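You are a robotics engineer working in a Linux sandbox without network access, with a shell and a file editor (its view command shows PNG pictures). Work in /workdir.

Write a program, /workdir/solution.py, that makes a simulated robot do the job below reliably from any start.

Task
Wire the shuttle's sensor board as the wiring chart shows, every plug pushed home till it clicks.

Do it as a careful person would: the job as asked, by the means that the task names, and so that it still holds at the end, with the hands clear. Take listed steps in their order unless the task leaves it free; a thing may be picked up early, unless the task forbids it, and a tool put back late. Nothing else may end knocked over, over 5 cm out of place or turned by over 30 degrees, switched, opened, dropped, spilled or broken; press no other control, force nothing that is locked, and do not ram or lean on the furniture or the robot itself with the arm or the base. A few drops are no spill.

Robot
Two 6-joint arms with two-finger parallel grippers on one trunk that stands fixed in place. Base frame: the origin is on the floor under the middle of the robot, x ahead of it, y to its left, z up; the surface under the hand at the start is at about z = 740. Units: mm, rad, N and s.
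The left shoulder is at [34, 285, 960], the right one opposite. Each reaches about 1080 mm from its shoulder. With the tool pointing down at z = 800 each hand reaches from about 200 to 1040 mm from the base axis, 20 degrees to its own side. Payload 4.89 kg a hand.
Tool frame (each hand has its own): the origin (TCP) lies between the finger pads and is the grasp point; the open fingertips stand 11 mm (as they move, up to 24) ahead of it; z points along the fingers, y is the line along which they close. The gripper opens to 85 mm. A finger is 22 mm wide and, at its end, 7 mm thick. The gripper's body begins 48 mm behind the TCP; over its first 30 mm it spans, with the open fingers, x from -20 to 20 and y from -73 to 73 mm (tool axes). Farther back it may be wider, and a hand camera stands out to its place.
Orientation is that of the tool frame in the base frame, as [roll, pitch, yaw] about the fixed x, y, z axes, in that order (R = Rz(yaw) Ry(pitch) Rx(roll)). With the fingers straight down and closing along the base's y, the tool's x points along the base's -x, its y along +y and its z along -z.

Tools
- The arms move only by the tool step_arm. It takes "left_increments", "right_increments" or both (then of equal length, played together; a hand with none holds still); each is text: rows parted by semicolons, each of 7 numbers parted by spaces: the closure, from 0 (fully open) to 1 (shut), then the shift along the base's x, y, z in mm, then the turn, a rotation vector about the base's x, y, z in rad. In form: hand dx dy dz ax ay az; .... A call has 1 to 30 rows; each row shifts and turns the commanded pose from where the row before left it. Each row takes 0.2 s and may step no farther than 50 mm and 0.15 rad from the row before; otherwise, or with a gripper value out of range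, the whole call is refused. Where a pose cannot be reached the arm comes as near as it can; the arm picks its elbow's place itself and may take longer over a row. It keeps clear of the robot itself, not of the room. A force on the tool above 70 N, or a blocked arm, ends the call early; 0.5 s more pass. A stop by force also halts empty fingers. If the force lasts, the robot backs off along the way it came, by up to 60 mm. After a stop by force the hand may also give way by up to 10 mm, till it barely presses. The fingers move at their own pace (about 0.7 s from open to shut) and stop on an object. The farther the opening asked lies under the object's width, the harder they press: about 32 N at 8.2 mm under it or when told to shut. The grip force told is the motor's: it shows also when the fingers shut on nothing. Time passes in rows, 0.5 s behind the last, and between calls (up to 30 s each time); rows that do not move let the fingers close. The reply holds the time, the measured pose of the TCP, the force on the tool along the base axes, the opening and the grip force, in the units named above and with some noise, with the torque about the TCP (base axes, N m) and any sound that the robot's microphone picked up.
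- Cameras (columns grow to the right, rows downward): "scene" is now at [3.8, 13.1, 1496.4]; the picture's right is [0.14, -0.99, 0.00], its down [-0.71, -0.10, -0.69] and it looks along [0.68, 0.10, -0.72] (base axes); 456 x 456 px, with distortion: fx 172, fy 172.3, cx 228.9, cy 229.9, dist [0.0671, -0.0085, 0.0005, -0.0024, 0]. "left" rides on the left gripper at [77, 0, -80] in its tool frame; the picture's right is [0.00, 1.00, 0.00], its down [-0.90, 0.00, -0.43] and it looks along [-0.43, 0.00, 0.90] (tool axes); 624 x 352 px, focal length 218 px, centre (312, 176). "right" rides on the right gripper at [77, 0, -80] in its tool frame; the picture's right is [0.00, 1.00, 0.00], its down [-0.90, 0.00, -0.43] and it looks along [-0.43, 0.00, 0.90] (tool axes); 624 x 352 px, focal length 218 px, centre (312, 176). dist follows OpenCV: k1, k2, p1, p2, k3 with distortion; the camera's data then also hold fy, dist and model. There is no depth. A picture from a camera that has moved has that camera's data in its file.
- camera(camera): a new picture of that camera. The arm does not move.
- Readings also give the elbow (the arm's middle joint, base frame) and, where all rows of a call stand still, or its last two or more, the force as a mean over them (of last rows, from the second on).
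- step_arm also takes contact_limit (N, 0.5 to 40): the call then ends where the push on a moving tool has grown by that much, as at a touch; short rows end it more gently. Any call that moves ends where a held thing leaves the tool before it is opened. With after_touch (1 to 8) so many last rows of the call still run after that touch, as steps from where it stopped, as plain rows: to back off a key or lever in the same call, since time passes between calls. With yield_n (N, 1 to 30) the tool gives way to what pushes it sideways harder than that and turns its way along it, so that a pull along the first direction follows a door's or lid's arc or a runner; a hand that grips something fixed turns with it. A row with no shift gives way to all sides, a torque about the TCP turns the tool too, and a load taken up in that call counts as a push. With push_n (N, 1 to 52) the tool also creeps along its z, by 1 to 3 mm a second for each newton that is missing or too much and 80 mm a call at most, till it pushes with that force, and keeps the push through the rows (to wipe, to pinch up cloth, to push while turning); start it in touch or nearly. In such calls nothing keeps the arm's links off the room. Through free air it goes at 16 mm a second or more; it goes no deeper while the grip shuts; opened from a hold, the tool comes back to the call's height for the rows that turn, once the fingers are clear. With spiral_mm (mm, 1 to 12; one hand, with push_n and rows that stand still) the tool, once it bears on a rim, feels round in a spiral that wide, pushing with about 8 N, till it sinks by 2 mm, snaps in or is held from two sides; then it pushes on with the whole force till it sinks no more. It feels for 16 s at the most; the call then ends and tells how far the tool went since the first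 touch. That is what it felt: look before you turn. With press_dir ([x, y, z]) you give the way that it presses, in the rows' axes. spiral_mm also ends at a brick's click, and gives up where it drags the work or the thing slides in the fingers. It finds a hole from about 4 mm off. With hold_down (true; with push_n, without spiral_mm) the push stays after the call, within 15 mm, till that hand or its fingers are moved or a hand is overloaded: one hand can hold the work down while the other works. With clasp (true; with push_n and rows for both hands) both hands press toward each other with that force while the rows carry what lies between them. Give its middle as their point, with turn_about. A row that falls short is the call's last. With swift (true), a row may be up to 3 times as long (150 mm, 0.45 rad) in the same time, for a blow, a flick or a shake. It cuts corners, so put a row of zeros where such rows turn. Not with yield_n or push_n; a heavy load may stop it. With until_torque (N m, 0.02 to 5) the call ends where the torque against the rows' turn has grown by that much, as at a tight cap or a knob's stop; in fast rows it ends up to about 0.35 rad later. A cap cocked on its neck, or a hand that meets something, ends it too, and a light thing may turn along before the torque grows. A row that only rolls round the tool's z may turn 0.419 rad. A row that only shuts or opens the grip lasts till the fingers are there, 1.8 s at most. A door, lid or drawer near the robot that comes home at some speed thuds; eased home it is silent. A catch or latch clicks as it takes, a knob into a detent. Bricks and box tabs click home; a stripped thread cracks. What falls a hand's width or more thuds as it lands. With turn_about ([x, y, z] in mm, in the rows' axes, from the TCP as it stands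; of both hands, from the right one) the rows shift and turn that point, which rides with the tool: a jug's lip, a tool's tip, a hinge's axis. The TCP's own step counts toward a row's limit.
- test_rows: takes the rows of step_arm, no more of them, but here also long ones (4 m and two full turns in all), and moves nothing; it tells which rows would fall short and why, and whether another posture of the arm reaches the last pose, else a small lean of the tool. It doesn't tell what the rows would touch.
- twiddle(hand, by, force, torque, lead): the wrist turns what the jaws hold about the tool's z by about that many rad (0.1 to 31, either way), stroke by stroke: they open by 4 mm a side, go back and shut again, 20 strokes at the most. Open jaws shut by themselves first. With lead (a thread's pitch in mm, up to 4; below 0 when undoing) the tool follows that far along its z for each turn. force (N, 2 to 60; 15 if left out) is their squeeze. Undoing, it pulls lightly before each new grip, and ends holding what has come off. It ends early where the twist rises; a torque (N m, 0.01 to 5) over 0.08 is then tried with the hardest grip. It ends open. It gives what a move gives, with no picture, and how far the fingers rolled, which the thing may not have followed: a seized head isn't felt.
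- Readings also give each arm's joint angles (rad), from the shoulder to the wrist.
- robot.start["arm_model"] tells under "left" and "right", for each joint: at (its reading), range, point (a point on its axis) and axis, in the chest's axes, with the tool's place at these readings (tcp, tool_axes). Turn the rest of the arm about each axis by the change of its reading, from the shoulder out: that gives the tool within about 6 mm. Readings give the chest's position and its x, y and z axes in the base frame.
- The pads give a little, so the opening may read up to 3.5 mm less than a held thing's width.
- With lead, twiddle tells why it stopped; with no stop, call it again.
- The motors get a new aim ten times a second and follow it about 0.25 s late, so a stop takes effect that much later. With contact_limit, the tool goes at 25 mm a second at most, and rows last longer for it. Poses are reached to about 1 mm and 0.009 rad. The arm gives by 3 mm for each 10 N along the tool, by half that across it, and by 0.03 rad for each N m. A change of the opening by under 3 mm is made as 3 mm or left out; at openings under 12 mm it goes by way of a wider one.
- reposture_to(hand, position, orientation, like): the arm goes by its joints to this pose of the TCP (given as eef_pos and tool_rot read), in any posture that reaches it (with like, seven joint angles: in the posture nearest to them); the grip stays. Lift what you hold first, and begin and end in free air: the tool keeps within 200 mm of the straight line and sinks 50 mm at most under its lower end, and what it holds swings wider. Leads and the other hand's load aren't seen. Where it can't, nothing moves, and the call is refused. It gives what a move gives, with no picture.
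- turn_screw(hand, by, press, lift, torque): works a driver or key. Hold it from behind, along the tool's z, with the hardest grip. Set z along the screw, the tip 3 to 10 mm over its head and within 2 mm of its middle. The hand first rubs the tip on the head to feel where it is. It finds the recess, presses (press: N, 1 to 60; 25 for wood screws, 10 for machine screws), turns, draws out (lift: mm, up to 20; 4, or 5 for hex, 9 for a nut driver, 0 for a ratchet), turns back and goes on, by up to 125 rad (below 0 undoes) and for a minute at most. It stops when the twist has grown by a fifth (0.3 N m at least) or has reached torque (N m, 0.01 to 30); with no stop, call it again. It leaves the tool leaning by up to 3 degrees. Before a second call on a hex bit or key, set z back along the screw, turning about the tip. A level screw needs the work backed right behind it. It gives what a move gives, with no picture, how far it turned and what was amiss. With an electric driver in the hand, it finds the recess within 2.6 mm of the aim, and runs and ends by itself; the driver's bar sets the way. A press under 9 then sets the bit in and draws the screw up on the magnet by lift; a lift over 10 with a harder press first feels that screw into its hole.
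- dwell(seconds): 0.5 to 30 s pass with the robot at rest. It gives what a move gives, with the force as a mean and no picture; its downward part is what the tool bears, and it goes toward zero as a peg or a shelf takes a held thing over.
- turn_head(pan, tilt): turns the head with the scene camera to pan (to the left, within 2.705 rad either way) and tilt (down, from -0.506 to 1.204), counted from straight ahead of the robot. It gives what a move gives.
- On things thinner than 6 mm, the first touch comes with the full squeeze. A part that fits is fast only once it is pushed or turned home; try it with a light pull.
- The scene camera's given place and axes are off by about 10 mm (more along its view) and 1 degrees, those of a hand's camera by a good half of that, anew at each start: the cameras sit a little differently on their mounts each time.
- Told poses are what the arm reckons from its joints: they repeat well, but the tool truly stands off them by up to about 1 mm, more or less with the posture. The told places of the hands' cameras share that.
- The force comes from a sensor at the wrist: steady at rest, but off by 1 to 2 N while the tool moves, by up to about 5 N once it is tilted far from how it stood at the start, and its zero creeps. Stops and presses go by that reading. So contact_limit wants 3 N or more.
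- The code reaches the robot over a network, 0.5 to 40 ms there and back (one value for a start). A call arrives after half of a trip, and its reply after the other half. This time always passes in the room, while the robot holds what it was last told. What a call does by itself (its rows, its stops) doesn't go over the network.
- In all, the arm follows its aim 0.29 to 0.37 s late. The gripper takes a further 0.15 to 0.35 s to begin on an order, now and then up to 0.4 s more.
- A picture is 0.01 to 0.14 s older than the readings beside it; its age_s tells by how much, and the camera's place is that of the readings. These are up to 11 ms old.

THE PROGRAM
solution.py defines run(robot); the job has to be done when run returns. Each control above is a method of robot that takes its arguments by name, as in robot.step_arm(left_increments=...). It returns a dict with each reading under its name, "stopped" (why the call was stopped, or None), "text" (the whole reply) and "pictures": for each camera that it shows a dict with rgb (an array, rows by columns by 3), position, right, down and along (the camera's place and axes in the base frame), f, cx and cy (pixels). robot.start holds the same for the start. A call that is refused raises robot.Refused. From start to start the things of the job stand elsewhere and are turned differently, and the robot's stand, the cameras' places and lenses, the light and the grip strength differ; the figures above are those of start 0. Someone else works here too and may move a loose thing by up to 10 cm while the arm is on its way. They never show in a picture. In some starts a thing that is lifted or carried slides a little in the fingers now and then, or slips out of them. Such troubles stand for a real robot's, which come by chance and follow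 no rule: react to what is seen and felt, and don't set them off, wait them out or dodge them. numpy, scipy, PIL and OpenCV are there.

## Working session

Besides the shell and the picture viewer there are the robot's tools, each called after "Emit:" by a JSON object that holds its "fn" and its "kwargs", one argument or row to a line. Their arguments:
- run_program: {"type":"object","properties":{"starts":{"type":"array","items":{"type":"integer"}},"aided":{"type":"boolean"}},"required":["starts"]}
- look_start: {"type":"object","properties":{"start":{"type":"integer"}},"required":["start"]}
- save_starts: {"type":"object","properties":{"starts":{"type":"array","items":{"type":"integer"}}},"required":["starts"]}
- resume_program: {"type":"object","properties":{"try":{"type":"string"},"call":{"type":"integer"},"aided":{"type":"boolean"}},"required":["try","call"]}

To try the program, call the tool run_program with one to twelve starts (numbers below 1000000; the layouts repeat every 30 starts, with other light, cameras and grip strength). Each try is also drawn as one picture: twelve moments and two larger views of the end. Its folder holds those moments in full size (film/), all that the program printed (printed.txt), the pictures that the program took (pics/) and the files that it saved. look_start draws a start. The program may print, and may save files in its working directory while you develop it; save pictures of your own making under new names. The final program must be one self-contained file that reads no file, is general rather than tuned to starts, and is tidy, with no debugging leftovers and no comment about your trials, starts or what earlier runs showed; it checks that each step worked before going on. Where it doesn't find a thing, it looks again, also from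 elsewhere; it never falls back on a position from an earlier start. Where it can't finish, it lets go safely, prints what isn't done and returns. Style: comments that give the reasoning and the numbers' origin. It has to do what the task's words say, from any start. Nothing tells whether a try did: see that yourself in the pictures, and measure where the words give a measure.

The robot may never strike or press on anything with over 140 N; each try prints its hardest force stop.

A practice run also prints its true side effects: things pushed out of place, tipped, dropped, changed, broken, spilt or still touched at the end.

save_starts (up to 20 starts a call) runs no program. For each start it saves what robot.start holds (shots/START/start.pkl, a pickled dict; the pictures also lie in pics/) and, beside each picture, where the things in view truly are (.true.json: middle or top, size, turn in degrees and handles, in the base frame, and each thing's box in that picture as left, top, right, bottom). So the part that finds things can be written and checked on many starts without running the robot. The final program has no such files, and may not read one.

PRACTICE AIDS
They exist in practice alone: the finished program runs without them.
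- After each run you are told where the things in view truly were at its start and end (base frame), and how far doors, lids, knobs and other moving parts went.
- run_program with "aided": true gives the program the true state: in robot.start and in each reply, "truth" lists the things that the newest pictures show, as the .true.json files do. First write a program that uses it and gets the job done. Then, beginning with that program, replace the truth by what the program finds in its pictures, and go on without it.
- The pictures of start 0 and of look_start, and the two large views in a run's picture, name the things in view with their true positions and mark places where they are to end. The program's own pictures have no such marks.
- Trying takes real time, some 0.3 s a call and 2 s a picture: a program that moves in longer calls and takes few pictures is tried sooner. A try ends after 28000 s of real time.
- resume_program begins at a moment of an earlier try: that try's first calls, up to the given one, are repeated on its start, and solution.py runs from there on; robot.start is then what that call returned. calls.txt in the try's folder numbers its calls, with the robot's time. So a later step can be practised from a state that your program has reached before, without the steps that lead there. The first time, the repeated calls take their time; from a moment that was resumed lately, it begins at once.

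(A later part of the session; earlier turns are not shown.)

```bash
cd /workdir; sed -n 1,420p src/60_job.py
```

```text
# ---------------------------------------------------------------- handling the leads

GRIP_TILT = 0.2             # keeps the hand's body off the board while a plug goes in
KNUCKLES = (66.0, 20.0, 90.0)   # the hand's half width and half depth, and how far over the tips that is
UPRIGHT_FROM = 72.0         # the u from which the hand needn't lean away from the sensors
WRIST_TURN = 2.3            # how far the wrist safely turns either way
SEATED = PLUG_TIP - 12.5    # u of the middle of a plug's body when it is home
SOCKET_OPENING = 26.0       # clears a seated plug by 5 mm, and its neighbours by 12


class Lead:
    """A row of the chart: the lead's colour and the v of its two sockets."""

    def __init__(self, colour, port, sensor):
        self.colour, self.port, self.sensor = colour, port, sensor
        self.side = 1 if sensor > port else -1
        self.lane = None        # where its left and right plug are to lie before it is plugged in
        self.times_laid = 0
        self.plugged = set()    # the v of the sockets that it is in
        self.failures = []      # spots at which taking or sweeping it came to nothing
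        self.crowded = []       # spots at which a cord was seen or felt right beside its plug

    def forget(self):
        self.failures, self.crowded = [], []


def among(spot, spots):
    return any(spot.distance(other) < 10 for other in spots)


class Hold:
    """A way to take a plug or a cord.

    The fingertips reach depth mm past its axis, and the hand leans away from the board by lean.
    """

    def __init__(self, spot, radius, opening, depth, lean=0.0, tilt=0.0):
        self.spot, self.radius, self.opening = spot, radius, opening
        self.depth, self.lean, self.tilt = depth, lean, tilt
        self.on_plug = radius == PLUG_RADIUS
        self.firm = self.on_plug and depth > 2.9
        # A thing that points at the robot is held back to front.
        self.flip = np.pi * (abs(spot.yaw) > WRIST_TURN)

    def fits(self, width):
        # The pads give, so the opening may read a little less than the thing's width.
        return 13.5 < width < 17.5 if self.on_plug else 0.8 < width < 6.5

    def at(self, spot, lean=0.0):
        """The same hold, with the thing at another spot."""
        moved = copy.copy(self)
        moved.spot, moved.lean = spot, lean
        return moved

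    def clearance(self):
        """How far the open fingertips' lowest edge is over the table while the thing lies on it."""
        return (self.radius - self.depth - PAD_HALF_WIDTH * np.sin(self.tilt)
                - (self.opening / 2 + PAD_THICKNESS) * np.sin(self.lean))

    def pose(self, board, lift=0.0, back=0.0):
        """The hand's pose with the held thing lift mm over the table, drawn back along the fingers."""
        yaw = wrap(self.spot.yaw + self.flip)
        angles = board.yaw + yaw, self.tilt, -np.sign(yaw) * self.lean
        axis = board.point(self.spot.u, self.spot.v, TABLE_Z + self.radius + lift)
        return np.r_[axis - (finger_reach(16.0) - self.depth + back) * tool_axes(*angles)[:, 2], angles]


def set_openings(openings, rows=1):
    for arm, opening in openings.items():
        arm.opening = opening
    play({arm: np.zeros((rows, 6)) for arm in openings})


def let_go(holds):
    """Opens the fingers and leaves them round the things for 2 s, in which these stop rolling."""
    if holds:
        set_openings({arm: hold.opening for arm, hold in holds.items()}, rows=10)
        move({arm: [arm.aim - np.r_[40 * arm.axes[:, 2], 0, 0, 0]] for arm in holds}, stride=15)


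class Wiring:
    """The job.

    The cords are springy, a plug's shoulder hooks any cord that it is dragged across, and a nudged
    lead may roll off the table. So the leads are first lifted by both ends, topmost first, into lanes
    on their sensors' side. Then they are plugged in, the front lane first: the loop that a lead
    makes swings outward, where by then no loose lead is left.
    """

    def __init__(self, robot):
        self.arms = [Arm(robot, "left"), Arm(robot, "right")]
        self.board, self.edges, self.leads = None, None, []

    # ------------------------------------------------------------ looking

    def arm_for(self, *poses):
        """The arm that reaches all the poses best; the other one gets out of its way."""
        other, arm = sorted(self.arms, key=lambda arm: min(map(arm.reaches, poses)))
        other.rest()
        return arm

    def views_from_above(self, vs):
        """From here each arm's camera sees from the sockets to the table's front edge."""
        for arm in vs:
            arm.opening = FULL_OPENING
        hop({arm: self.board.pose(165, v, 970) for arm, v in vs.items()})
        return [arm.look() for arm in vs]

    def table_near(self, v):
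        table = Table(self.board, self.views_from_above({self.arm_for(self.board.pose(165, v, 970)): v}), self.edges)
        dbg_table(table)
        return table

    def whole_table(self):
        views = [view for vs in ((130, -480), (440, -170)) for view in self.views_from_above(dict(zip(self.arms, vs)))]
        self.edges = self.edges or Table(self.board, views).edges()
        table = Table(self.board, views, self.edges)
        dbg_table(table)
        return table

    # ------------------------------------------------------------ where a lead can be taken

    def lean_needed(self, spot, arms):
        """How far one of these hands must lean to reach the spot and keep 4 mm off the sensors, or None."""
        front, right, left = self.edges
        if not (spot.u < front - 2 and right + 5 < spot.v < left - 5):
            return None
        beside = max(spot.v - self.board.sensors[0], self.board.sensors[-1] - spot.v) > 125
        width, depth, height = KNUCKLES
        for lean in (0.0, 0.1, 0.15, 0.2, 0.25, 0.3, 0.35):
            bulge = (abs(np.sin(spot.yaw)) * (width * np.cos(lean) - height * np.sin(lean))
                     + abs(np.cos(spot.yaw)) * depth)
            # A finger must not come down on the base plate, nor the camera face the board.
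            clear = (spot.u > max(bulge + 4, PLATE_EDGE + (7 if lean > 0.22 else 20))
                     and (spot.u > 110 or abs(spot.yaw) < WRIST_TURN))
            pose = Hold(spot, 0.0, 0.0, 0.0, lean).pose(self.board)
            if (beside or clear) and any(arm.reaches(pose) > 5 for arm in arms):
                return lean
        return None

    def obstacles(self, table, lead, plug=None):
        """What lies higher than a cord, and the other leads' cords."""
        cords = table.other_cords(lead.colour)
        raised = np.zeros_like(cords)
        for v in (v for other in self.leads for v in other.plugged):
            raised |= np.hypot(table.U, table.V - v) < 125
        # A cord leaves its socket 50 mm up, where the hand is some 10 mm wider than at its tips.
        raised = cv2.dilate((raised & cords).astype(np.uint8), np.ones((21, 21), np.uint8)) > 0
        return table.other_plugs(plug) | raised, cords

    def plug_hold(self, table, lead, plug, arms, margin=2, tilt=0.0):
        """A firm hold if the plug lies flat and free, a shallow one over cords beside it, or None."""
        lean = self.lean_needed(plug, arms) if plug.score and not among(plug, lead.failures) else None
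        if lean is None:
            return None
        high, cords = self.obstacles(table, lead, plug)
        opening = 22.0 if lean else 24.0
        size = PAD_HALF_WIDTH + margin, PAD_HALF_WIDTH + margin, opening / 2 + PAD_THICKNESS + margin
        if table.touches(high, plug, *size) or table.touches(cords, plug, 10, 10, 4):
            return None
        # The fingertips' lowest edge stays a mm over the table, or over the cords.
        floor = 1.0
        if among(plug, lead.crowded) or table.touches(cords, plug, *size) or table.touches(cords, plug, 20, 28, 7):
            floor, tilt = 2 * CORD_RADIUS + 0.8, 0.0
        depth = Hold(plug, PLUG_RADIUS, opening, 0.0, lean, tilt).clearance() - floor
        return Hold(plug, PLUG_RADIUS, opening, depth, lean, tilt) if depth > 1.5 else None

    def cord_hold(self, table, lead, near, arms, within, margin=2):
        """A hold on the free stretch of cord that is nearest to a spot and points its way, or None."""
        things = np.logical_or(*self.obstacles(table, lead))
        for spot in sorted(table.cord_spots(lead.colour), key=near.distance):
            if spot.distance(near) > within:
                break
            if np.cos(spot.yaw - near.yaw) < 0:
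                spot = spot.turned(np.pi)
            # With more than a slight lean, or where the cord rises to a socket, the fingers would miss it.
            lean = self.lean_needed(spot, arms)
            if (lean in (0.0, 0.1) and not among(spot, lead.failures)
                    and all(np.hypot(spot.u, spot.v - v) > 160 for v in lead.plugged)
                    and not table.touches(things, spot, 12 + margin, 12 + margin, 15 + margin)):
                return Hold(spot, CORD_RADIUS, 16.0, CORD_RADIUS - 0.6 - 10 * lean, lean)
        return None

    def end_hold(self, table, lead, end, arms, within, margin=2):
        """A hold on an end of a lead, by its plug if that can be had."""
        return (self.plug_hold(table, lead, end, arms, margin)
                or self.cord_hold(table, lead, end, arms, within, margin))

    # ------------------------------------------------------------ single actions

    def check_hold(self, arm, lead, hold):
        """What a close look makes of a planned hold: the thing may have rolled or been moved."""
        table = Table(self.board, [arm.look()], self.edges)
        plugs = [plug for plug in table.plugs[lead.colour] if plug.distance(hold.spot) < 120]
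        if hold.on_plug and plugs:
            if not hold.firm and not hold.lean:
                # From close by, the fingers may hide the cord that was seen beside the plug.
                lead.crowded.append(hold.spot)
            found = (self.plug_hold(table, lead, plugs[0], [arm], 0, hold.tilt)
                     or self.cord_hold(table, lead, plugs[0], [arm], 100))
        else:
            found = self.cord_hold(table, lead, hold.spot, [arm], 60, 0)
        dbg('take', lead.colour, hold, '->', found)
        if not found or abs(wrap(found.spot.yaw - hold.spot.yaw)) > 0.7:
            return None
        found.flip = hold.flip
        return found

    def descend(self, holds):
        """Lowers the open fingers round the things; the arms that met something on the way."""
        for arm, hold in holds.items():
            arm.opening = hold.opening
        move({arm: [hold.pose(self.board, back=22)] for arm, hold in holds.items()})
        for arm in holds:
            arm.trim()
        poses = {arm: hold.pose(self.board) for arm, hold in holds.items()}
        if stopped := move({arm: [pose] for arm, pose in poses.items()}, stride=4, contact_limit=5):
            dbg('touched', stopped[:40], [arm.position - pose[:3] for arm, pose in poses.items()])
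            # A touch within the last mm is the table's.
            if blocked := [arm for arm, pose in poses.items() if arm.position[2] > pose[2] + 1.2]:
                return [arm for arm in blocked if f"{arm.name} hand" in stopped] or blocked
            move({arm: [hold.pose(self.board, back=0.8)] for arm, hold in holds.items()})
        return []

    def take(self, plans, firm=False):
        """Grips each arm's lead by its planned hold, all at once; the holds as made, or None.

        A lead's free end often rolls when the other end is gripped or let go, so a hand that has
        got hold keeps it while the other tries again.
        """
        plans, held = dict(plans), {}
        for _ in range(5):
            for arm, (_, hold) in plans.items():
                arm.opening = hold.opening
            hop({arm: hold.pose(self.board, back=80) for arm, (_, hold) in plans.items()})
            found = {arm: self.check_hold(arm, *plan) for arm, plan in plans.items()}
            if refused := [arm for arm, hold in found.items() if not hold or (firm and not hold.firm)]:
                for arm in refused:
                    lead, hold = plans[arm]
                    (lead.crowded if found[arm] and found[arm].on_plug else lead.failures).append(hold.spot)
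                break
            # Only what lies right under the hand is seen well enough, and is known to lie still.
            moved = any(hold.spot.distance(plans[arm][1].spot) > 12 for arm, hold in found.items())
            plans = {arm: (plans[arm][0], hold) for arm, hold in found.items()}
            if moved:
                continue
            if blocked := self.descend(found):
                for lead, hold in map(plans.get, blocked):
                    (lead.crowded if hold.firm and not among(hold.spot, lead.crowded) else lead.failures).append(hold.spot)
            else:
                set_openings(dict.fromkeys(found, 0.0))
                held.update({arm: hold for arm, hold in found.items() if hold.fits(arm.width)})
            plans = {arm: plan for arm, plan in plans.items() if arm not in held}
            if not plans:
                return held
            dbg('GRIP FAILED', 'stopped' * len(blocked), [arm.width for arm in found])
            let_go({arm: found[arm] for arm in plans})
        else:
            for lead, hold in plans.values():
                lead.failures.append(hold.spot)
        let_go(held)
        return None

    def carry(self, holds, goals, lift):
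        """Lifts what the arms hold and sets it down at their goals, or where the pull on it grows."""
        there = {arm: hold.at(goals[arm], self.lean_needed(goals[arm], [arm]) or 0.0) for arm, hold in holds.items()}
        stopped = move({arm: [hold.pose(self.board, lift), there[arm].pose(self.board, lift)]
                        for arm, hold in holds.items()}, stride=10, contact_limit=8)
        dbg('carried', list(goals.values()), stopped, [arm.width for arm in holds])
        move({arm: [np.r_[arm.aim[:2], hold.pose(self.board, max(0.5, 1.0 - hold.clearance()))[2], arm.aim[3:]]]
              for arm, hold in there.items()}, stride=5, contact_limit=5)
        let_go(holds)

    def sweep(self, spot):
        """Pushes what lies at the spot away from the board with the sides of the fingers.

        Closing along the board, the hand is slim enough to get right in front of the sensors.
        """
        dbg('sweep', spot)

        def pose(u, height):
            fingers = Hold(Spot(u, spot.v, 0.0), 0.0, 12.0, -PAD_HALF_WIDTH * np.sin(0.25), tilt=0.25)
            return fingers.pose(self.board, height)

        # The fingers come down behind it, but no nearer than 7 mm to the sockets' faces.
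        start, off_plate = max(spot.u - 28, 18.0), PLATE_EDGE + PAD_HALF_WIDTH + 3
        height = PLATE_HEIGHT + 1.5 if start < off_plate else 1.5
        arm = self.arm_for(pose(start, height))
        arm.opening = 12.0
        hop({arm: pose(start, 26.0)})
        arm.trim()
        if not arm.move(pose(start, height), stride=4, contact_limit=5):
            past = max(start, off_plate)
            arm.move(pose(past, height), pose(past + 8, 1.5), pose(max(past + 20, UPRIGHT_FROM), 1.5),
                     stride=2, contact_limit=10)
        arm.shift(40 * UP, stride=15)

    def free_spot(self, table, lead, end):
        """A clear place near an end of a lead where it could lie instead."""
        front, right, left = self.edges
        room = ndimage.distance_transform_edt(table.seen & ~np.logical_or(*self.obstacles(table, lead, end)))
        allowed = ((table.U > UPRIGHT_FROM + 20) & (table.U < front - 70)
                   & (table.V > right + 60) & (table.V < left - 60))
        for v in lead.plugged:
            allowed &= np.hypot(table.U, table.V - v) < LEAD_LENGTH - 50
        # The hand must not cross a cord on its way down from a socket.
        for v in (v for other in self.leads if other is not lead for v in other.plugged):
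            allowed &= (table.V - v) * (end.v - v) > 0
        merit = np.minimum(room, 45) - 0.15 * np.abs(np.hypot(table.U - end.u, table.V - end.v) - 40)
        cell = np.unravel_index(np.where(allowed, merit, -np.inf).argmax(), room.shape)
        return table.U[cell], table.V[cell]

    def shift_end(self, lead, hold, goal):
        arm = self.arm_for(hold.pose(self.board), hold.at(goal).pose(self.board))
        if held := self.take({arm: (lead, hold)}):
            self.carry(held, {arm: goal}, 25)

    def haul_in(self, lead, hold):
        """Brings back the free half of a lead that hangs from its socket over the front edge.

        The edge is at about the lead's middle. Raised 180 mm and drawn in, that place stays within
        the cord's reach from the socket, and the plug comes up over the edge.
        """
        dbg('haul in', lead.colour, hold)
        anchor, = lead.plugged
        side = lead.side if abs(hold.spot.yaw) > WRIST_TURN else np.sign(hold.spot.yaw)
        high, goal = (Spot(120, anchor + side * v, side * np.pi / 2) for v in (160, 110))
        arm = self.arm_for(hold.pose(self.board), hold.at(goal).pose(self.board))
        if held := self.take({arm: (lead, hold)}):
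            hold = held[arm]
            arm.move(hold.at(Spot(*hold.spot.at(-30), hold.spot.yaw)).pose(self.board, 30),
                     hold.at(high).pose(self.board, 180), stride=8, contact_limit=8)
            # Coming down, the hand draws back from the plug, or the cord would curl over it.
            self.carry({arm: hold.at(goal)}, {arm: goal}, 20)

    def loosen(self, table, lead, end):
        """Moves an end of a lead that cannot be taken properly where it lies."""
        dbg('loosen', lead.colour, end)
        front, right, left = self.edges
        if hold := self.end_hold(table, lead, end, self.arms, 110):
            if lead.plugged and not end.score and end.u > front - 15:
                return self.haul_in(lead, hold)
            u, v = self.free_spot(table, lead, end)
            yaw = np.clip(hold.spot.yaw, -1.7, 1.7) if hold.on_plug else hold.spot.yaw
            return self.shift_end(lead, hold, Spot(hold.spot.u + u - end.u, hold.spot.v + v - end.v, yaw))
        high, _ = self.obstacles(table, lead, end)
        for spot in (Spot(*end.at(along), 0.0) for along in (-3, -45, -90)):
            if 20 < spot.u < UPRIGHT_FROM and not (among(spot, lead.failures) or table.touches(high, spot, 0, 40, 15)):
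                lead.failures.append(spot)
                return self.sweep(spot)
        # The end follows a pull along the cord: from the other end, unless that is plugged in.
        far = end if lead.plugged else max(table.ends(lead.colour), key=end.distance)
        if not (hold := self.end_hold(table, lead, far, self.arms, LEAD_LENGTH)):
            return lead.forget()
        # Where the table has no room left for a pull, the cord is stiff enough for a push.
        room = min(far.v - right, left - far.v) - 50
        u, v = hold.spot.at(min(room, 90) if room > 30 and not lead.plugged else -70)
        self.shift_end(lead, hold, Spot(np.clip(u, UPRIGHT_FROM + 20, front - 80), v, hold.spot.yaw))

    def before_socket(self, hold, u, v, lift=0.0):
        """The hand's pose with the held plug u mm before the socket at v, and lift mm higher than that."""
        return hold.at(Spot(u, v, 0.0)).pose(self.board, self.board.origin[2] - TABLE_Z - PLUG_RADIUS + lift)

    def push(self, arm, hold, v):
        """Pushes the held plug into its socket; whether it came up against something.

        The catch takes some 14 N; the arm's give lets the force grow gently beyond the seat.
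        """
        arm.clicks = 0
        stopped = arm.move(self.before_socket(hold, SEATED - 8, v), stride=1.5, contact_limit=20)
        dbg('pushed', round(v), arm.clicks, arm.position - self.before_socket(hold, SEATED, v)[:3], arm.force, bool(stopped))
        return bool(stopped) or arm.force @ self.board.inward < -10

    def leave_socket(self, arm):
        set_openings({arm: SOCKET_OPENING})
        arm.shift(50 * UP - 10 * self.board.inward, stride=15)

    def plug_in(self, lead, hold, v):
        """Takes a plug and pushes it home in the socket at v."""
        arm = self.arm_for(hold.pose(self.board), self.before_socket(hold, SEATED, v))
        if not (held := self.take({arm: (lead, hold)}, firm=True)):
            return
        hold = held[arm]
        ready = self.before_socket(hold, PLUG_TIP + 4, v)
        # It travels 30 mm higher than the sockets, so that it passes over the cords that leave them.
        arm.move(hold.pose(self.board, SOCKET_HEIGHT + 22), self.before_socket(hold, 95, v, 30),
                 self.before_socket(hold, PLUG_TIP + 20, v), ready, stride=15)
        arm.trim()
        if hold.fits(arm.width):
            dbg_held(arm, lead, self.board, v)
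            self.push(arm, hold, v)
            if not arm.clicks:
                arm.move(ready, stride=5)
                arm.wait(3, push_n=28, spiral_mm=6, press_dir=self.board.inward.tolist())
                arm.aim_as_measured()
                dbg('SPIRAL', lead.colour, v, arm.clicks, arm.position - ready[:3], arm.force)
            if arm.clicks:
                lead.plugged.add(v)
                lead.forget()
                return self.leave_socket(arm)
            arm.shift(-30 * self.board.inward, stride=10)
            arm.move(self.before_socket(hold, 150, v), hold.at(Spot(150, v, 0.0)).pose(self.board, 1.0),
                     stride=5, contact_limit=5)
        dbg('LOST', arm.width)
        let_go(held)

    def press_home(self, v):
        """Grips the plug in the socket at v again and pushes it; whether there is one and it is home."""
        hold = Hold(Spot(SEATED, v, 0.0), PLUG_RADIUS, SOCKET_OPENING, 6.0, tilt=GRIP_TILT)
        arm = self.arm_for(self.before_socket(hold, SEATED, v))
        # A plug that stands far out takes more than one stroke.
        for _ in range(3):
            arm.opening = hold.opening
            hop({arm: self.before_socket(hold, SEATED + 2, v, 25)})
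            arm.trim()
            if not arm.move(self.before_socket(hold, SEATED + 2, v), stride=4, contact_limit=5):
                set_openings({arm: 0.0})
            there = hold.fits(arm.width)
```

```bash
cd /workdir; sed -n 420,640p src/60_job.py; cat src/dbg.py; cat summ.sh
```

```text
            there = hold.fits(arm.width)
            home = there and (self.push(arm, hold, v) or arm.clicks > 0)
            dbg('press', round(v), there, home, arm.width, 'CLICK' * arm.clicks)
            self.leave_socket(arm)
            if home or not there:
                break
        return home

    # ------------------------------------------------------------ laying the leads out

    def plan_lanes(self):
        """Puts the leads in the order in which they are plugged in, and gives each its lane.

        A plug that travels over a cord under which its own cord passes would tangle with it. So the
        inner sensors come first, and each inner plug waits on its own side of its port.
        """
        _, right, left = self.edges
        room = {1: left, -1: -right}
        self.leads.sort(key=lambda lead: (room[lead.side], abs(lead.sensor)))
        for k, lead in enumerate(self.leads):
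            group = [other for other in self.leads if other.side == lead.side]
            # From just where the hand needn't lean to 100 mm off the front edge.
            behind = len(group) - 1 - group.index(lead)
            u = UPRIGHT_FROM + 23 + behind * min(90, (self.edges[0] - 98 - 95) / max(len(group) - 1, 1))
            vs = lead.side * np.arange(max(lead.side * lead.port - 20, 20), room[lead.side] - LEAD_LENGTH - 60, 5)
            # The inner plug must stay clear of the cords that will by then leave their sockets.
            taken = np.array([np.inf] + [v for other in self.leads[:k] for v in (other.port, other.sensor)])
            v = max(vs, key=lambda v: min(np.abs(taken - v).min(), 60) - 0.1 * abs(v))
            lead.lane = [Spot(u, v, np.pi / 2), Spot(u, v + lead.side * LEAD_LENGTH, np.pi / 2)][::-lead.side]
            lead.lane[1].yaw *= -1
        dbg('lanes', {lead.colour: lead.lane for lead in self.leads})

    @staticmethod
    def in_lane(table, lead):
        plugs = table.plugs[lead.colour]
        return lead.times_laid >= 3 or (len(plugs) == 2 and all(
            abs(plug.u - goal.u) < 30 and abs(plug.v - goal.v) < 15 for plug, goal in zip(plugs, lead.lane)))

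    def blockers(self, table, lead):
        """The leads that lie in this one's lane, or where the fingers come down at its ends."""
        return [other for other in self.leads if other is not lead
                and (table.touches(table.cords[other.colour], lead.lane[0], LEAD_LENGTH + PLUG_TIP, PLUG_TIP, 15)
                     or any(table.touches(table.cords[other.colour], end, 15, 15, 24) for end in lead.lane))]

    def spare_lane(self, table, lead, waiting):
        """Where a lead can lie for now, out of the way of the first one waiting, and how poor that place is."""
        front, right, left = self.edges
        us = np.arange(UPRIGHT_FROM + 3, front - 40, 6)
        us_left, us_right, vs = (x.ravel() for x in np.meshgrid(us, us, np.arange(right + 60, left - 60 - LEAD_LENGTH, 20)))
        near = np.abs(us_left - us_right) < 110
        u, v = np.array([us_left, us_right])[:, near], vs[near]
        v = np.array([v + np.sqrt(LEAD_LENGTH ** 2 - (u[0] - u[1]) ** 2), v])
        part = np.linspace(-0.06, 1.06, 57)[:, None]
        line = u[0] + part * (u[1] - u[0]), v[0] + part * (v[1] - v[0])
        taken = table.other_cords(lead.colour) | table.outlines(
            [plug for other in self.leads if other is not lead for plug in table.plugs[other.colour]])
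        room = table.read(ndimage.distance_transform_edt(~taken), *line)
        # Lying on another lead would trap it; the fingers want 22 mm at the plugs; the edge is a danger.
        cost = (np.interp(room.min(0), [3, 12, 35], [150, 20, 0])
                + np.interp(np.minimum(room[:6].min(0), room[-6:].min(0)), [14, 24, 45], [150, 15, 0])
                + np.interp(front - u.max(0), [40, 75, 100, 160], [140, 40, 10, 0]))
        for other in waiting:
            if other is not lead:
                within = (line[1] < other.lane[0].v + 50) & (line[1] > other.lane[1].v - 50)
                in_way = (within & (np.abs(line[0] - other.lane[0].u) < 42)).any(0)
                cost += in_way * (100 if other is waiting[0] else 12 if other.side == waiting[0].side else 3)
        yaws = np.arctan2(v[0] - v[1], u[1] - u[0])
        best = None, np.inf
        for k in np.argsort(cost):
            goals = [Spot(u[0, k], v[0, k], yaws[k]), Spot(u[1, k], v[1, k], yaws[k] + np.pi)]
            leans = [self.lean_needed(goal, [arm]) for arm, goal in zip(self.arms, goals)]
            if None not in leans and cost[k] + 60 * max(leans) < best[1]:
                best = goals, cost[k] + 60 * max(leans)
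            if cost[k] > best[1]:
                break
        return best

    def plan_lift(self, table, lead, waiting):
        """The cost of lifting a lead by both ends, the arms' plans and its goals; None if it cannot be held."""
        holds = [self.end_hold(table, lead, end, [arm], 170) for arm, end in zip(self.arms, table.ends(lead.colour))]
        # The cameras, which stand out towards each other, need the hands 300 mm apart.
        if not all(holds) or holds[0].spot.distance(holds[1].spot) < 300:
            return None
        goals, cost = self.spare_lane(table, lead, waiting) if self.blockers(table, lead) else (lead.lane, -30)
        if not goals:
            return None
        cost += sum(20 * (not hold.on_plug) + 10 * (not hold.firm) for hold in holds)
        return cost, {arm: (lead, hold) for arm, hold in zip(self.arms, holds)}, goals

    def lift(self, lead, way, plans, goals):
        """Lifts a lead by both ends and lays it straight between the goals."""
        if not (holds := self.take(plans)):
            return
        lead.times_laid += goals is lead.lane
        lead.forget()
        # How much of the lead hangs beyond each hand. Along a cord that is less sure, so 10 mm are
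        # added, and the hands never stretch it.
        at = [2.0 * np.hypot(way[0] - holds[arm].spot.u, way[1] - holds[arm].spot.v).argmin() for arm in self.arms]
        beyond = np.array([at[0], 2.0 * way.shape[1] - at[1]]) * [not holds[arm].on_plug for arm in self.arms]
        if beyond.any():
            beyond *= max(LEAD_LENGTH - (at[1] - at[0]) + 10, 0) / beyond.sum()
        goals = {arm: Spot(*goal.at(-back), goal.yaw) for arm, goal, back in zip(self.arms, goals, beyond)}
        # The sagging middle and a dangling plug have to pass over the other leads.
        self.carry(holds, goals, max(80, beyond.max() + 40))

    def pull_apart(self, table, pair):
        """Draws two leads that are wound round each other off to opposite sides."""
        front, right, left = self.edges
        options = []
        for leads in (pair, pair[::-1]):
            ends = [table.ends(lead.colour)[k] for k, lead in enumerate(leads)]
            holds = [self.end_hold(table, lead, end, [arm], 170) for arm, lead, end in zip(self.arms, leads, ends)]
            if all(holds):
                # The farther they already stand out on those sides, the less has to slide through.
                options.append((ends[0].v - ends[1].v, leads, ends, holds))
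        if not options:
            return self.loosen(table, pair[0], min(table.ends(pair[0].colour), key=lambda end: end.u))
        _, leads, ends, holds = max(options, key=lambda option: option[0])
        dbg('pull apart', [lead.colour for lead in leads])
        if not (holds := self.take(dict(zip(self.arms, zip(leads, holds))))):
            return
        others = [table.cords[lead.colour] for lead in self.leads if lead not in leads]
        room = ndimage.distance_transform_edt(~np.any(others, axis=0))
        goals = {}
        for arm, end, v in zip(self.arms, ends, (left - 60, right + 60)):
            u = max(np.arange(UPRIGHT_FROM + 10, front - 70, 5), key=lambda u: np.minimum(
                table.read(room, np.linspace(end.u, u), np.linspace(end.v, v)), 30).mean() - 0.02 * abs(u - end.u))
            goals[arm] = Spot(u, v - arm.side * holds[arm].spot.distance(end), arm.side * np.pi / 2)
        self.carry(holds, goals, 25)

    def lay_out(self):
        """Undoes all crossings, then brings the leads to their lanes, the last to be plugged in first."""
        table = self.whole_table()
        self.plan_lanes()
        for _ in range(5 * len(self.leads)):
            ways = {lead: table.trace(lead.colour) for lead in self.leads if table.cords[lead.colour].any()}
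            waiting = [lead for lead in reversed(ways) if not self.in_lane(table, lead)]
            if not waiting:
                return
            # A lead that passes under another has 2 or more points of its way covered there.
            covers = {(upper, lower): covered for upper in ways for lower in ways if upper is not lower
                      and (covered := table.covered(lower.colour, upper.colour, ways[lower])) > 1.0}
            under = {lower for _, lower in covers}
            movers = [upper for upper, _ in covers] or (
                self.blockers(table, waiting[0]) + [lead for lead in waiting if not self.blockers(table, lead)])
            movers = [lead for lead in ways if lead in movers and lead not in under]
            plans = {lead: plan for lead in movers if (plan := self.plan_lift(table, lead, waiting))}
            dbg('covers', {a.colour[0] + b.colour[0]: round(float(x), 1) for (a, b), x in covers.items()},
                'movers', {lead.colour: round(float(plans[lead][0])) if lead in plans else None for lead in movers})
            if plans:
                lead = min(plans, key=lambda lead: plans[lead][0])
                self.lift(lead, ways[lead], *plans[lead][1:])
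            elif movers:
                lead = min(movers, key=lambda lead: len(lead.failures))
                self.loosen(table, lead, max(table.ends(lead.colour), key=lambda end: end.distance(hold.spot)
                                             if (hold := self.end_hold(table, lead, end, self.arms, 170)) else np.inf))
            else:
                self.pull_apart(table, max(covers, key=lambda pair: min(covers[pair], covers.get(pair[::-1], 0))))
            table = self.whole_table()

    # ------------------------------------------------------------ plugging in

    def loose_end(self, table, lead):
        """The end of a lead that is next to be plugged in: its plug, or where its cord is last seen."""
        if lead.plugged:
            return table.free_end(lead.colour, Spot(PLATE_EDGE, *lead.plugged, 0.0))
        return table.ends(lead.colour)[lead.side > 0]

    def connect(self, lead, v):
        for attempt in range(8):
            if v in lead.plugged:
                return
            # A lead that is in its port reaches some 430 mm to the side.
            expected = lead.port + 430 * lead.side if v == lead.sensor else lead.lane[lead.side > 0].v
            table = self.table_near(expected)
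            plugs = [plug for plug in table.plugs[lead.colour] if abs(plug.v - expected) < 200]
            if not plugs:
                table = self.whole_table()
                if not table.cords[lead.colour].any():
                    return
            end = plugs[0] if plugs else self.loose_end(table, lead)
            hold = self.plug_hold(table, lead, end, self.arms, tilt=GRIP_TILT)
            dbg('connect', lead.colour, round(v), end, hold)
            if hold and hold.firm and not hold.flip:
                self.plug_in(lead, hold, v)
            else:
                self.loosen(table, lead, end)

    def work(self):
        self.board, views = survey_board(self.arms)
        self.leads = [Lead(*row) for row in read_chart(self.arms, self.board, views)]
        self.lay_out()
        for _ in range(3):
            for lead in self.leads:
                self.connect(lead, lead.port)
                self.connect(lead, lead.sensor)
            # A brush against a cord can unlatch its plug, so each one is tried once more at the end.
            for v, lead in sorted(((v, lead) for lead in self.leads for v in lead.plugged), key=lambda pair: pair[0]):
                if not self.press_home(v):
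                    lead.plugged.remove(v)
            if all(len(lead.plugged) == 2 for lead in self.leads):
                break
        self.whole_table()
        print({lead.colour: len(lead.plugged) for lead in self.leads})


def run(robot):
    job = Wiring(robot)
    try:
        job.work()
    except Unfinished as reason:
        print("Stopped:", reason)
    for arm in job.arms:
        arm.rest()

import json as _json, pickle as _pickle
np.set_printoptions(precision=3,suppress=True,linewidth=200)
_look=Arm.look
_n=[0]
def _dlook(self):
    self.wait()
    r=self.robot.camera(camera=self.name)
    v=View(r["pictures"][self.name], self.width, self.mount)
    v.truth=r.get('truth');v.n=_n[0]
    ok,png=cv2.imencode('.png',v.rgb)
    pic={k:x for k,x in r["pictures"][self.name].items() if k!='rgb'}
    _pickle.dump(dict(pic=pic,png=png,width=self.width,mount=self.mount,arm=self.name,truth=v.truth,t=self.reply['time'],aim=self.aim),open(f'v{_n[0]:03d}.pkl','wb'));_n[0]+=1
    return v
Arm.look=_dlook
_play=play
_log=open('log.txt','w')
def play(rows,**k):
    s=_play(rows,**k)
    for self,rr in rows.items():
        r=self.reply
        print(r['time'],self.name,len(rr),{a:b for a,b in k.items() if a!='press_dir'} or '','aim',self.aim.round(2),'at',r[self.name+'_eef_pos'],'F',r[self.name+'_contact_force'],'w',self.width,(s or '')[:110],r.get('heard') or '',file=_log,flush=True)
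    if r.get('heard') and r['heard']!='snap': dbg('HEARD',r['time'],r['heard'])
    return s
def dbg(*a): print('#',f'v{_n[0]-1}',*a,file=_log,flush=True)
Spot.__repr__=lambda s:f'({s.u:.0f},{s.v:.0f},{s.yaw:.2f})'
Hold.__repr__=lambda s:f'{"plug" if s.on_plug else "cord"}{s.spot}/d{s.depth:.1f}r{s.lean:.2f}'
_Tinit=Table.__init__
def _dT(self,board,views,*a,**k):
    _Tinit(self,board,views,*a,**k);self.views=views;self.b=board
    _pickle.dump((board.origin,board.yaw,board.sensors),open('board.pkl','wb'))
Table.__init__=_dT
_m=[0]
def dbg_table(T):
    g=T.b.point(T.U,T.V,748);best=np.full(T.U.shape,1e9);im=np.zeros(T.U.shape+(3,),np.uint8)
    for w in T.views:
        d=np.linalg.norm(g-w.origin,axis=2);m=(w.sample(g,w.unhidden())>0)&(d<best);im[m]=w.sample(g)[m];best[m]=d[m]
    for k,ps in T.plugs.items():
        for p in ps:
            P=lambda a:(int(round(p.at(a)[1]-T.V[0,0])),int(round(p.at(a)[0]-T.U[0,0])))
            cv2.line(im,P(36),P(48),(255,0,255),2)
    im=np.ascontiguousarray(im[70:455,::-1,::-1][:,100:1580])
    cv2.putText(im,f'm{_m[0]} v{_n[0]-1}',(5,30),0,.9,(0,255,255),2)
    cv2.imwrite(f'm{_m[0]:02d}.jpg',im);dbg('map',_m[0],{k[0]:v for k,v in T.plugs.items()});_m[0]+=1
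def dbg_held(arm,lead,b,v):
    w=arm.look();want=b.point(PLUG_TIP+4-5,v,b.origin[2])
    c=[np.array(t['centre'])-want for t in w.truth or [] if t['name']==lead.colour+' plug']
    if c: dbg('held off',min(c,key=np.linalg.norm).round(1))
_work=Wiring.work
def _dwork(self):
    try: _work(self)
    finally:
        out={}
        for v in (300,0,-300):
            arm=self.arm_for(self.board.pose(120,v,930));arm.opening=FULL_OPENING;hop({arm:self.board.pose(120,v,930)})
            for t in arm.look().truth or []:
                if 'plug' in t['name']:
                    u,vv=self.board.place(np.array(t['centre']));out[t['name'][0],round(vv/10)*10]=(round(u),int(t['centre'][2]),t['tilt'])
        dbg('FINAL',len(out),{k:x for k,x in out.items() if not (x[0]<=18 and x[1]==792)})
Wiring.work=_dwork
#!/bin/bash
# summ.sh RUN : short summary of each try in a run
for d in runs/$1_start*; do echo -n "== ${d#*_start} lifts $(grep -c 'carried' $d/log.txt): "; grep -E '^# v[0-9]+ (connect|loosen|sweep|GRIP|LOST|SPIRAL|HEARD|pull|haul|FINAL|press.*(CLICK|False))' $d/log.txt | sed -E 's/^# v[0-9]+ //; s/connect (.)[a-z]* -?[0-9]+ \((-?[0-9]+),(-?[0-9]+)[^)]*\).*/\1\2/; s/loosen (.)[a-z]* .*/L\1/; s/(SPIRAL) .*/\1/; s/pull apart.*/PA/; s/GRIP FAILED stopped.*/TOUCH/; s/haul in.*/HAUL/' | tr '\n' ' '; echo; done
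```

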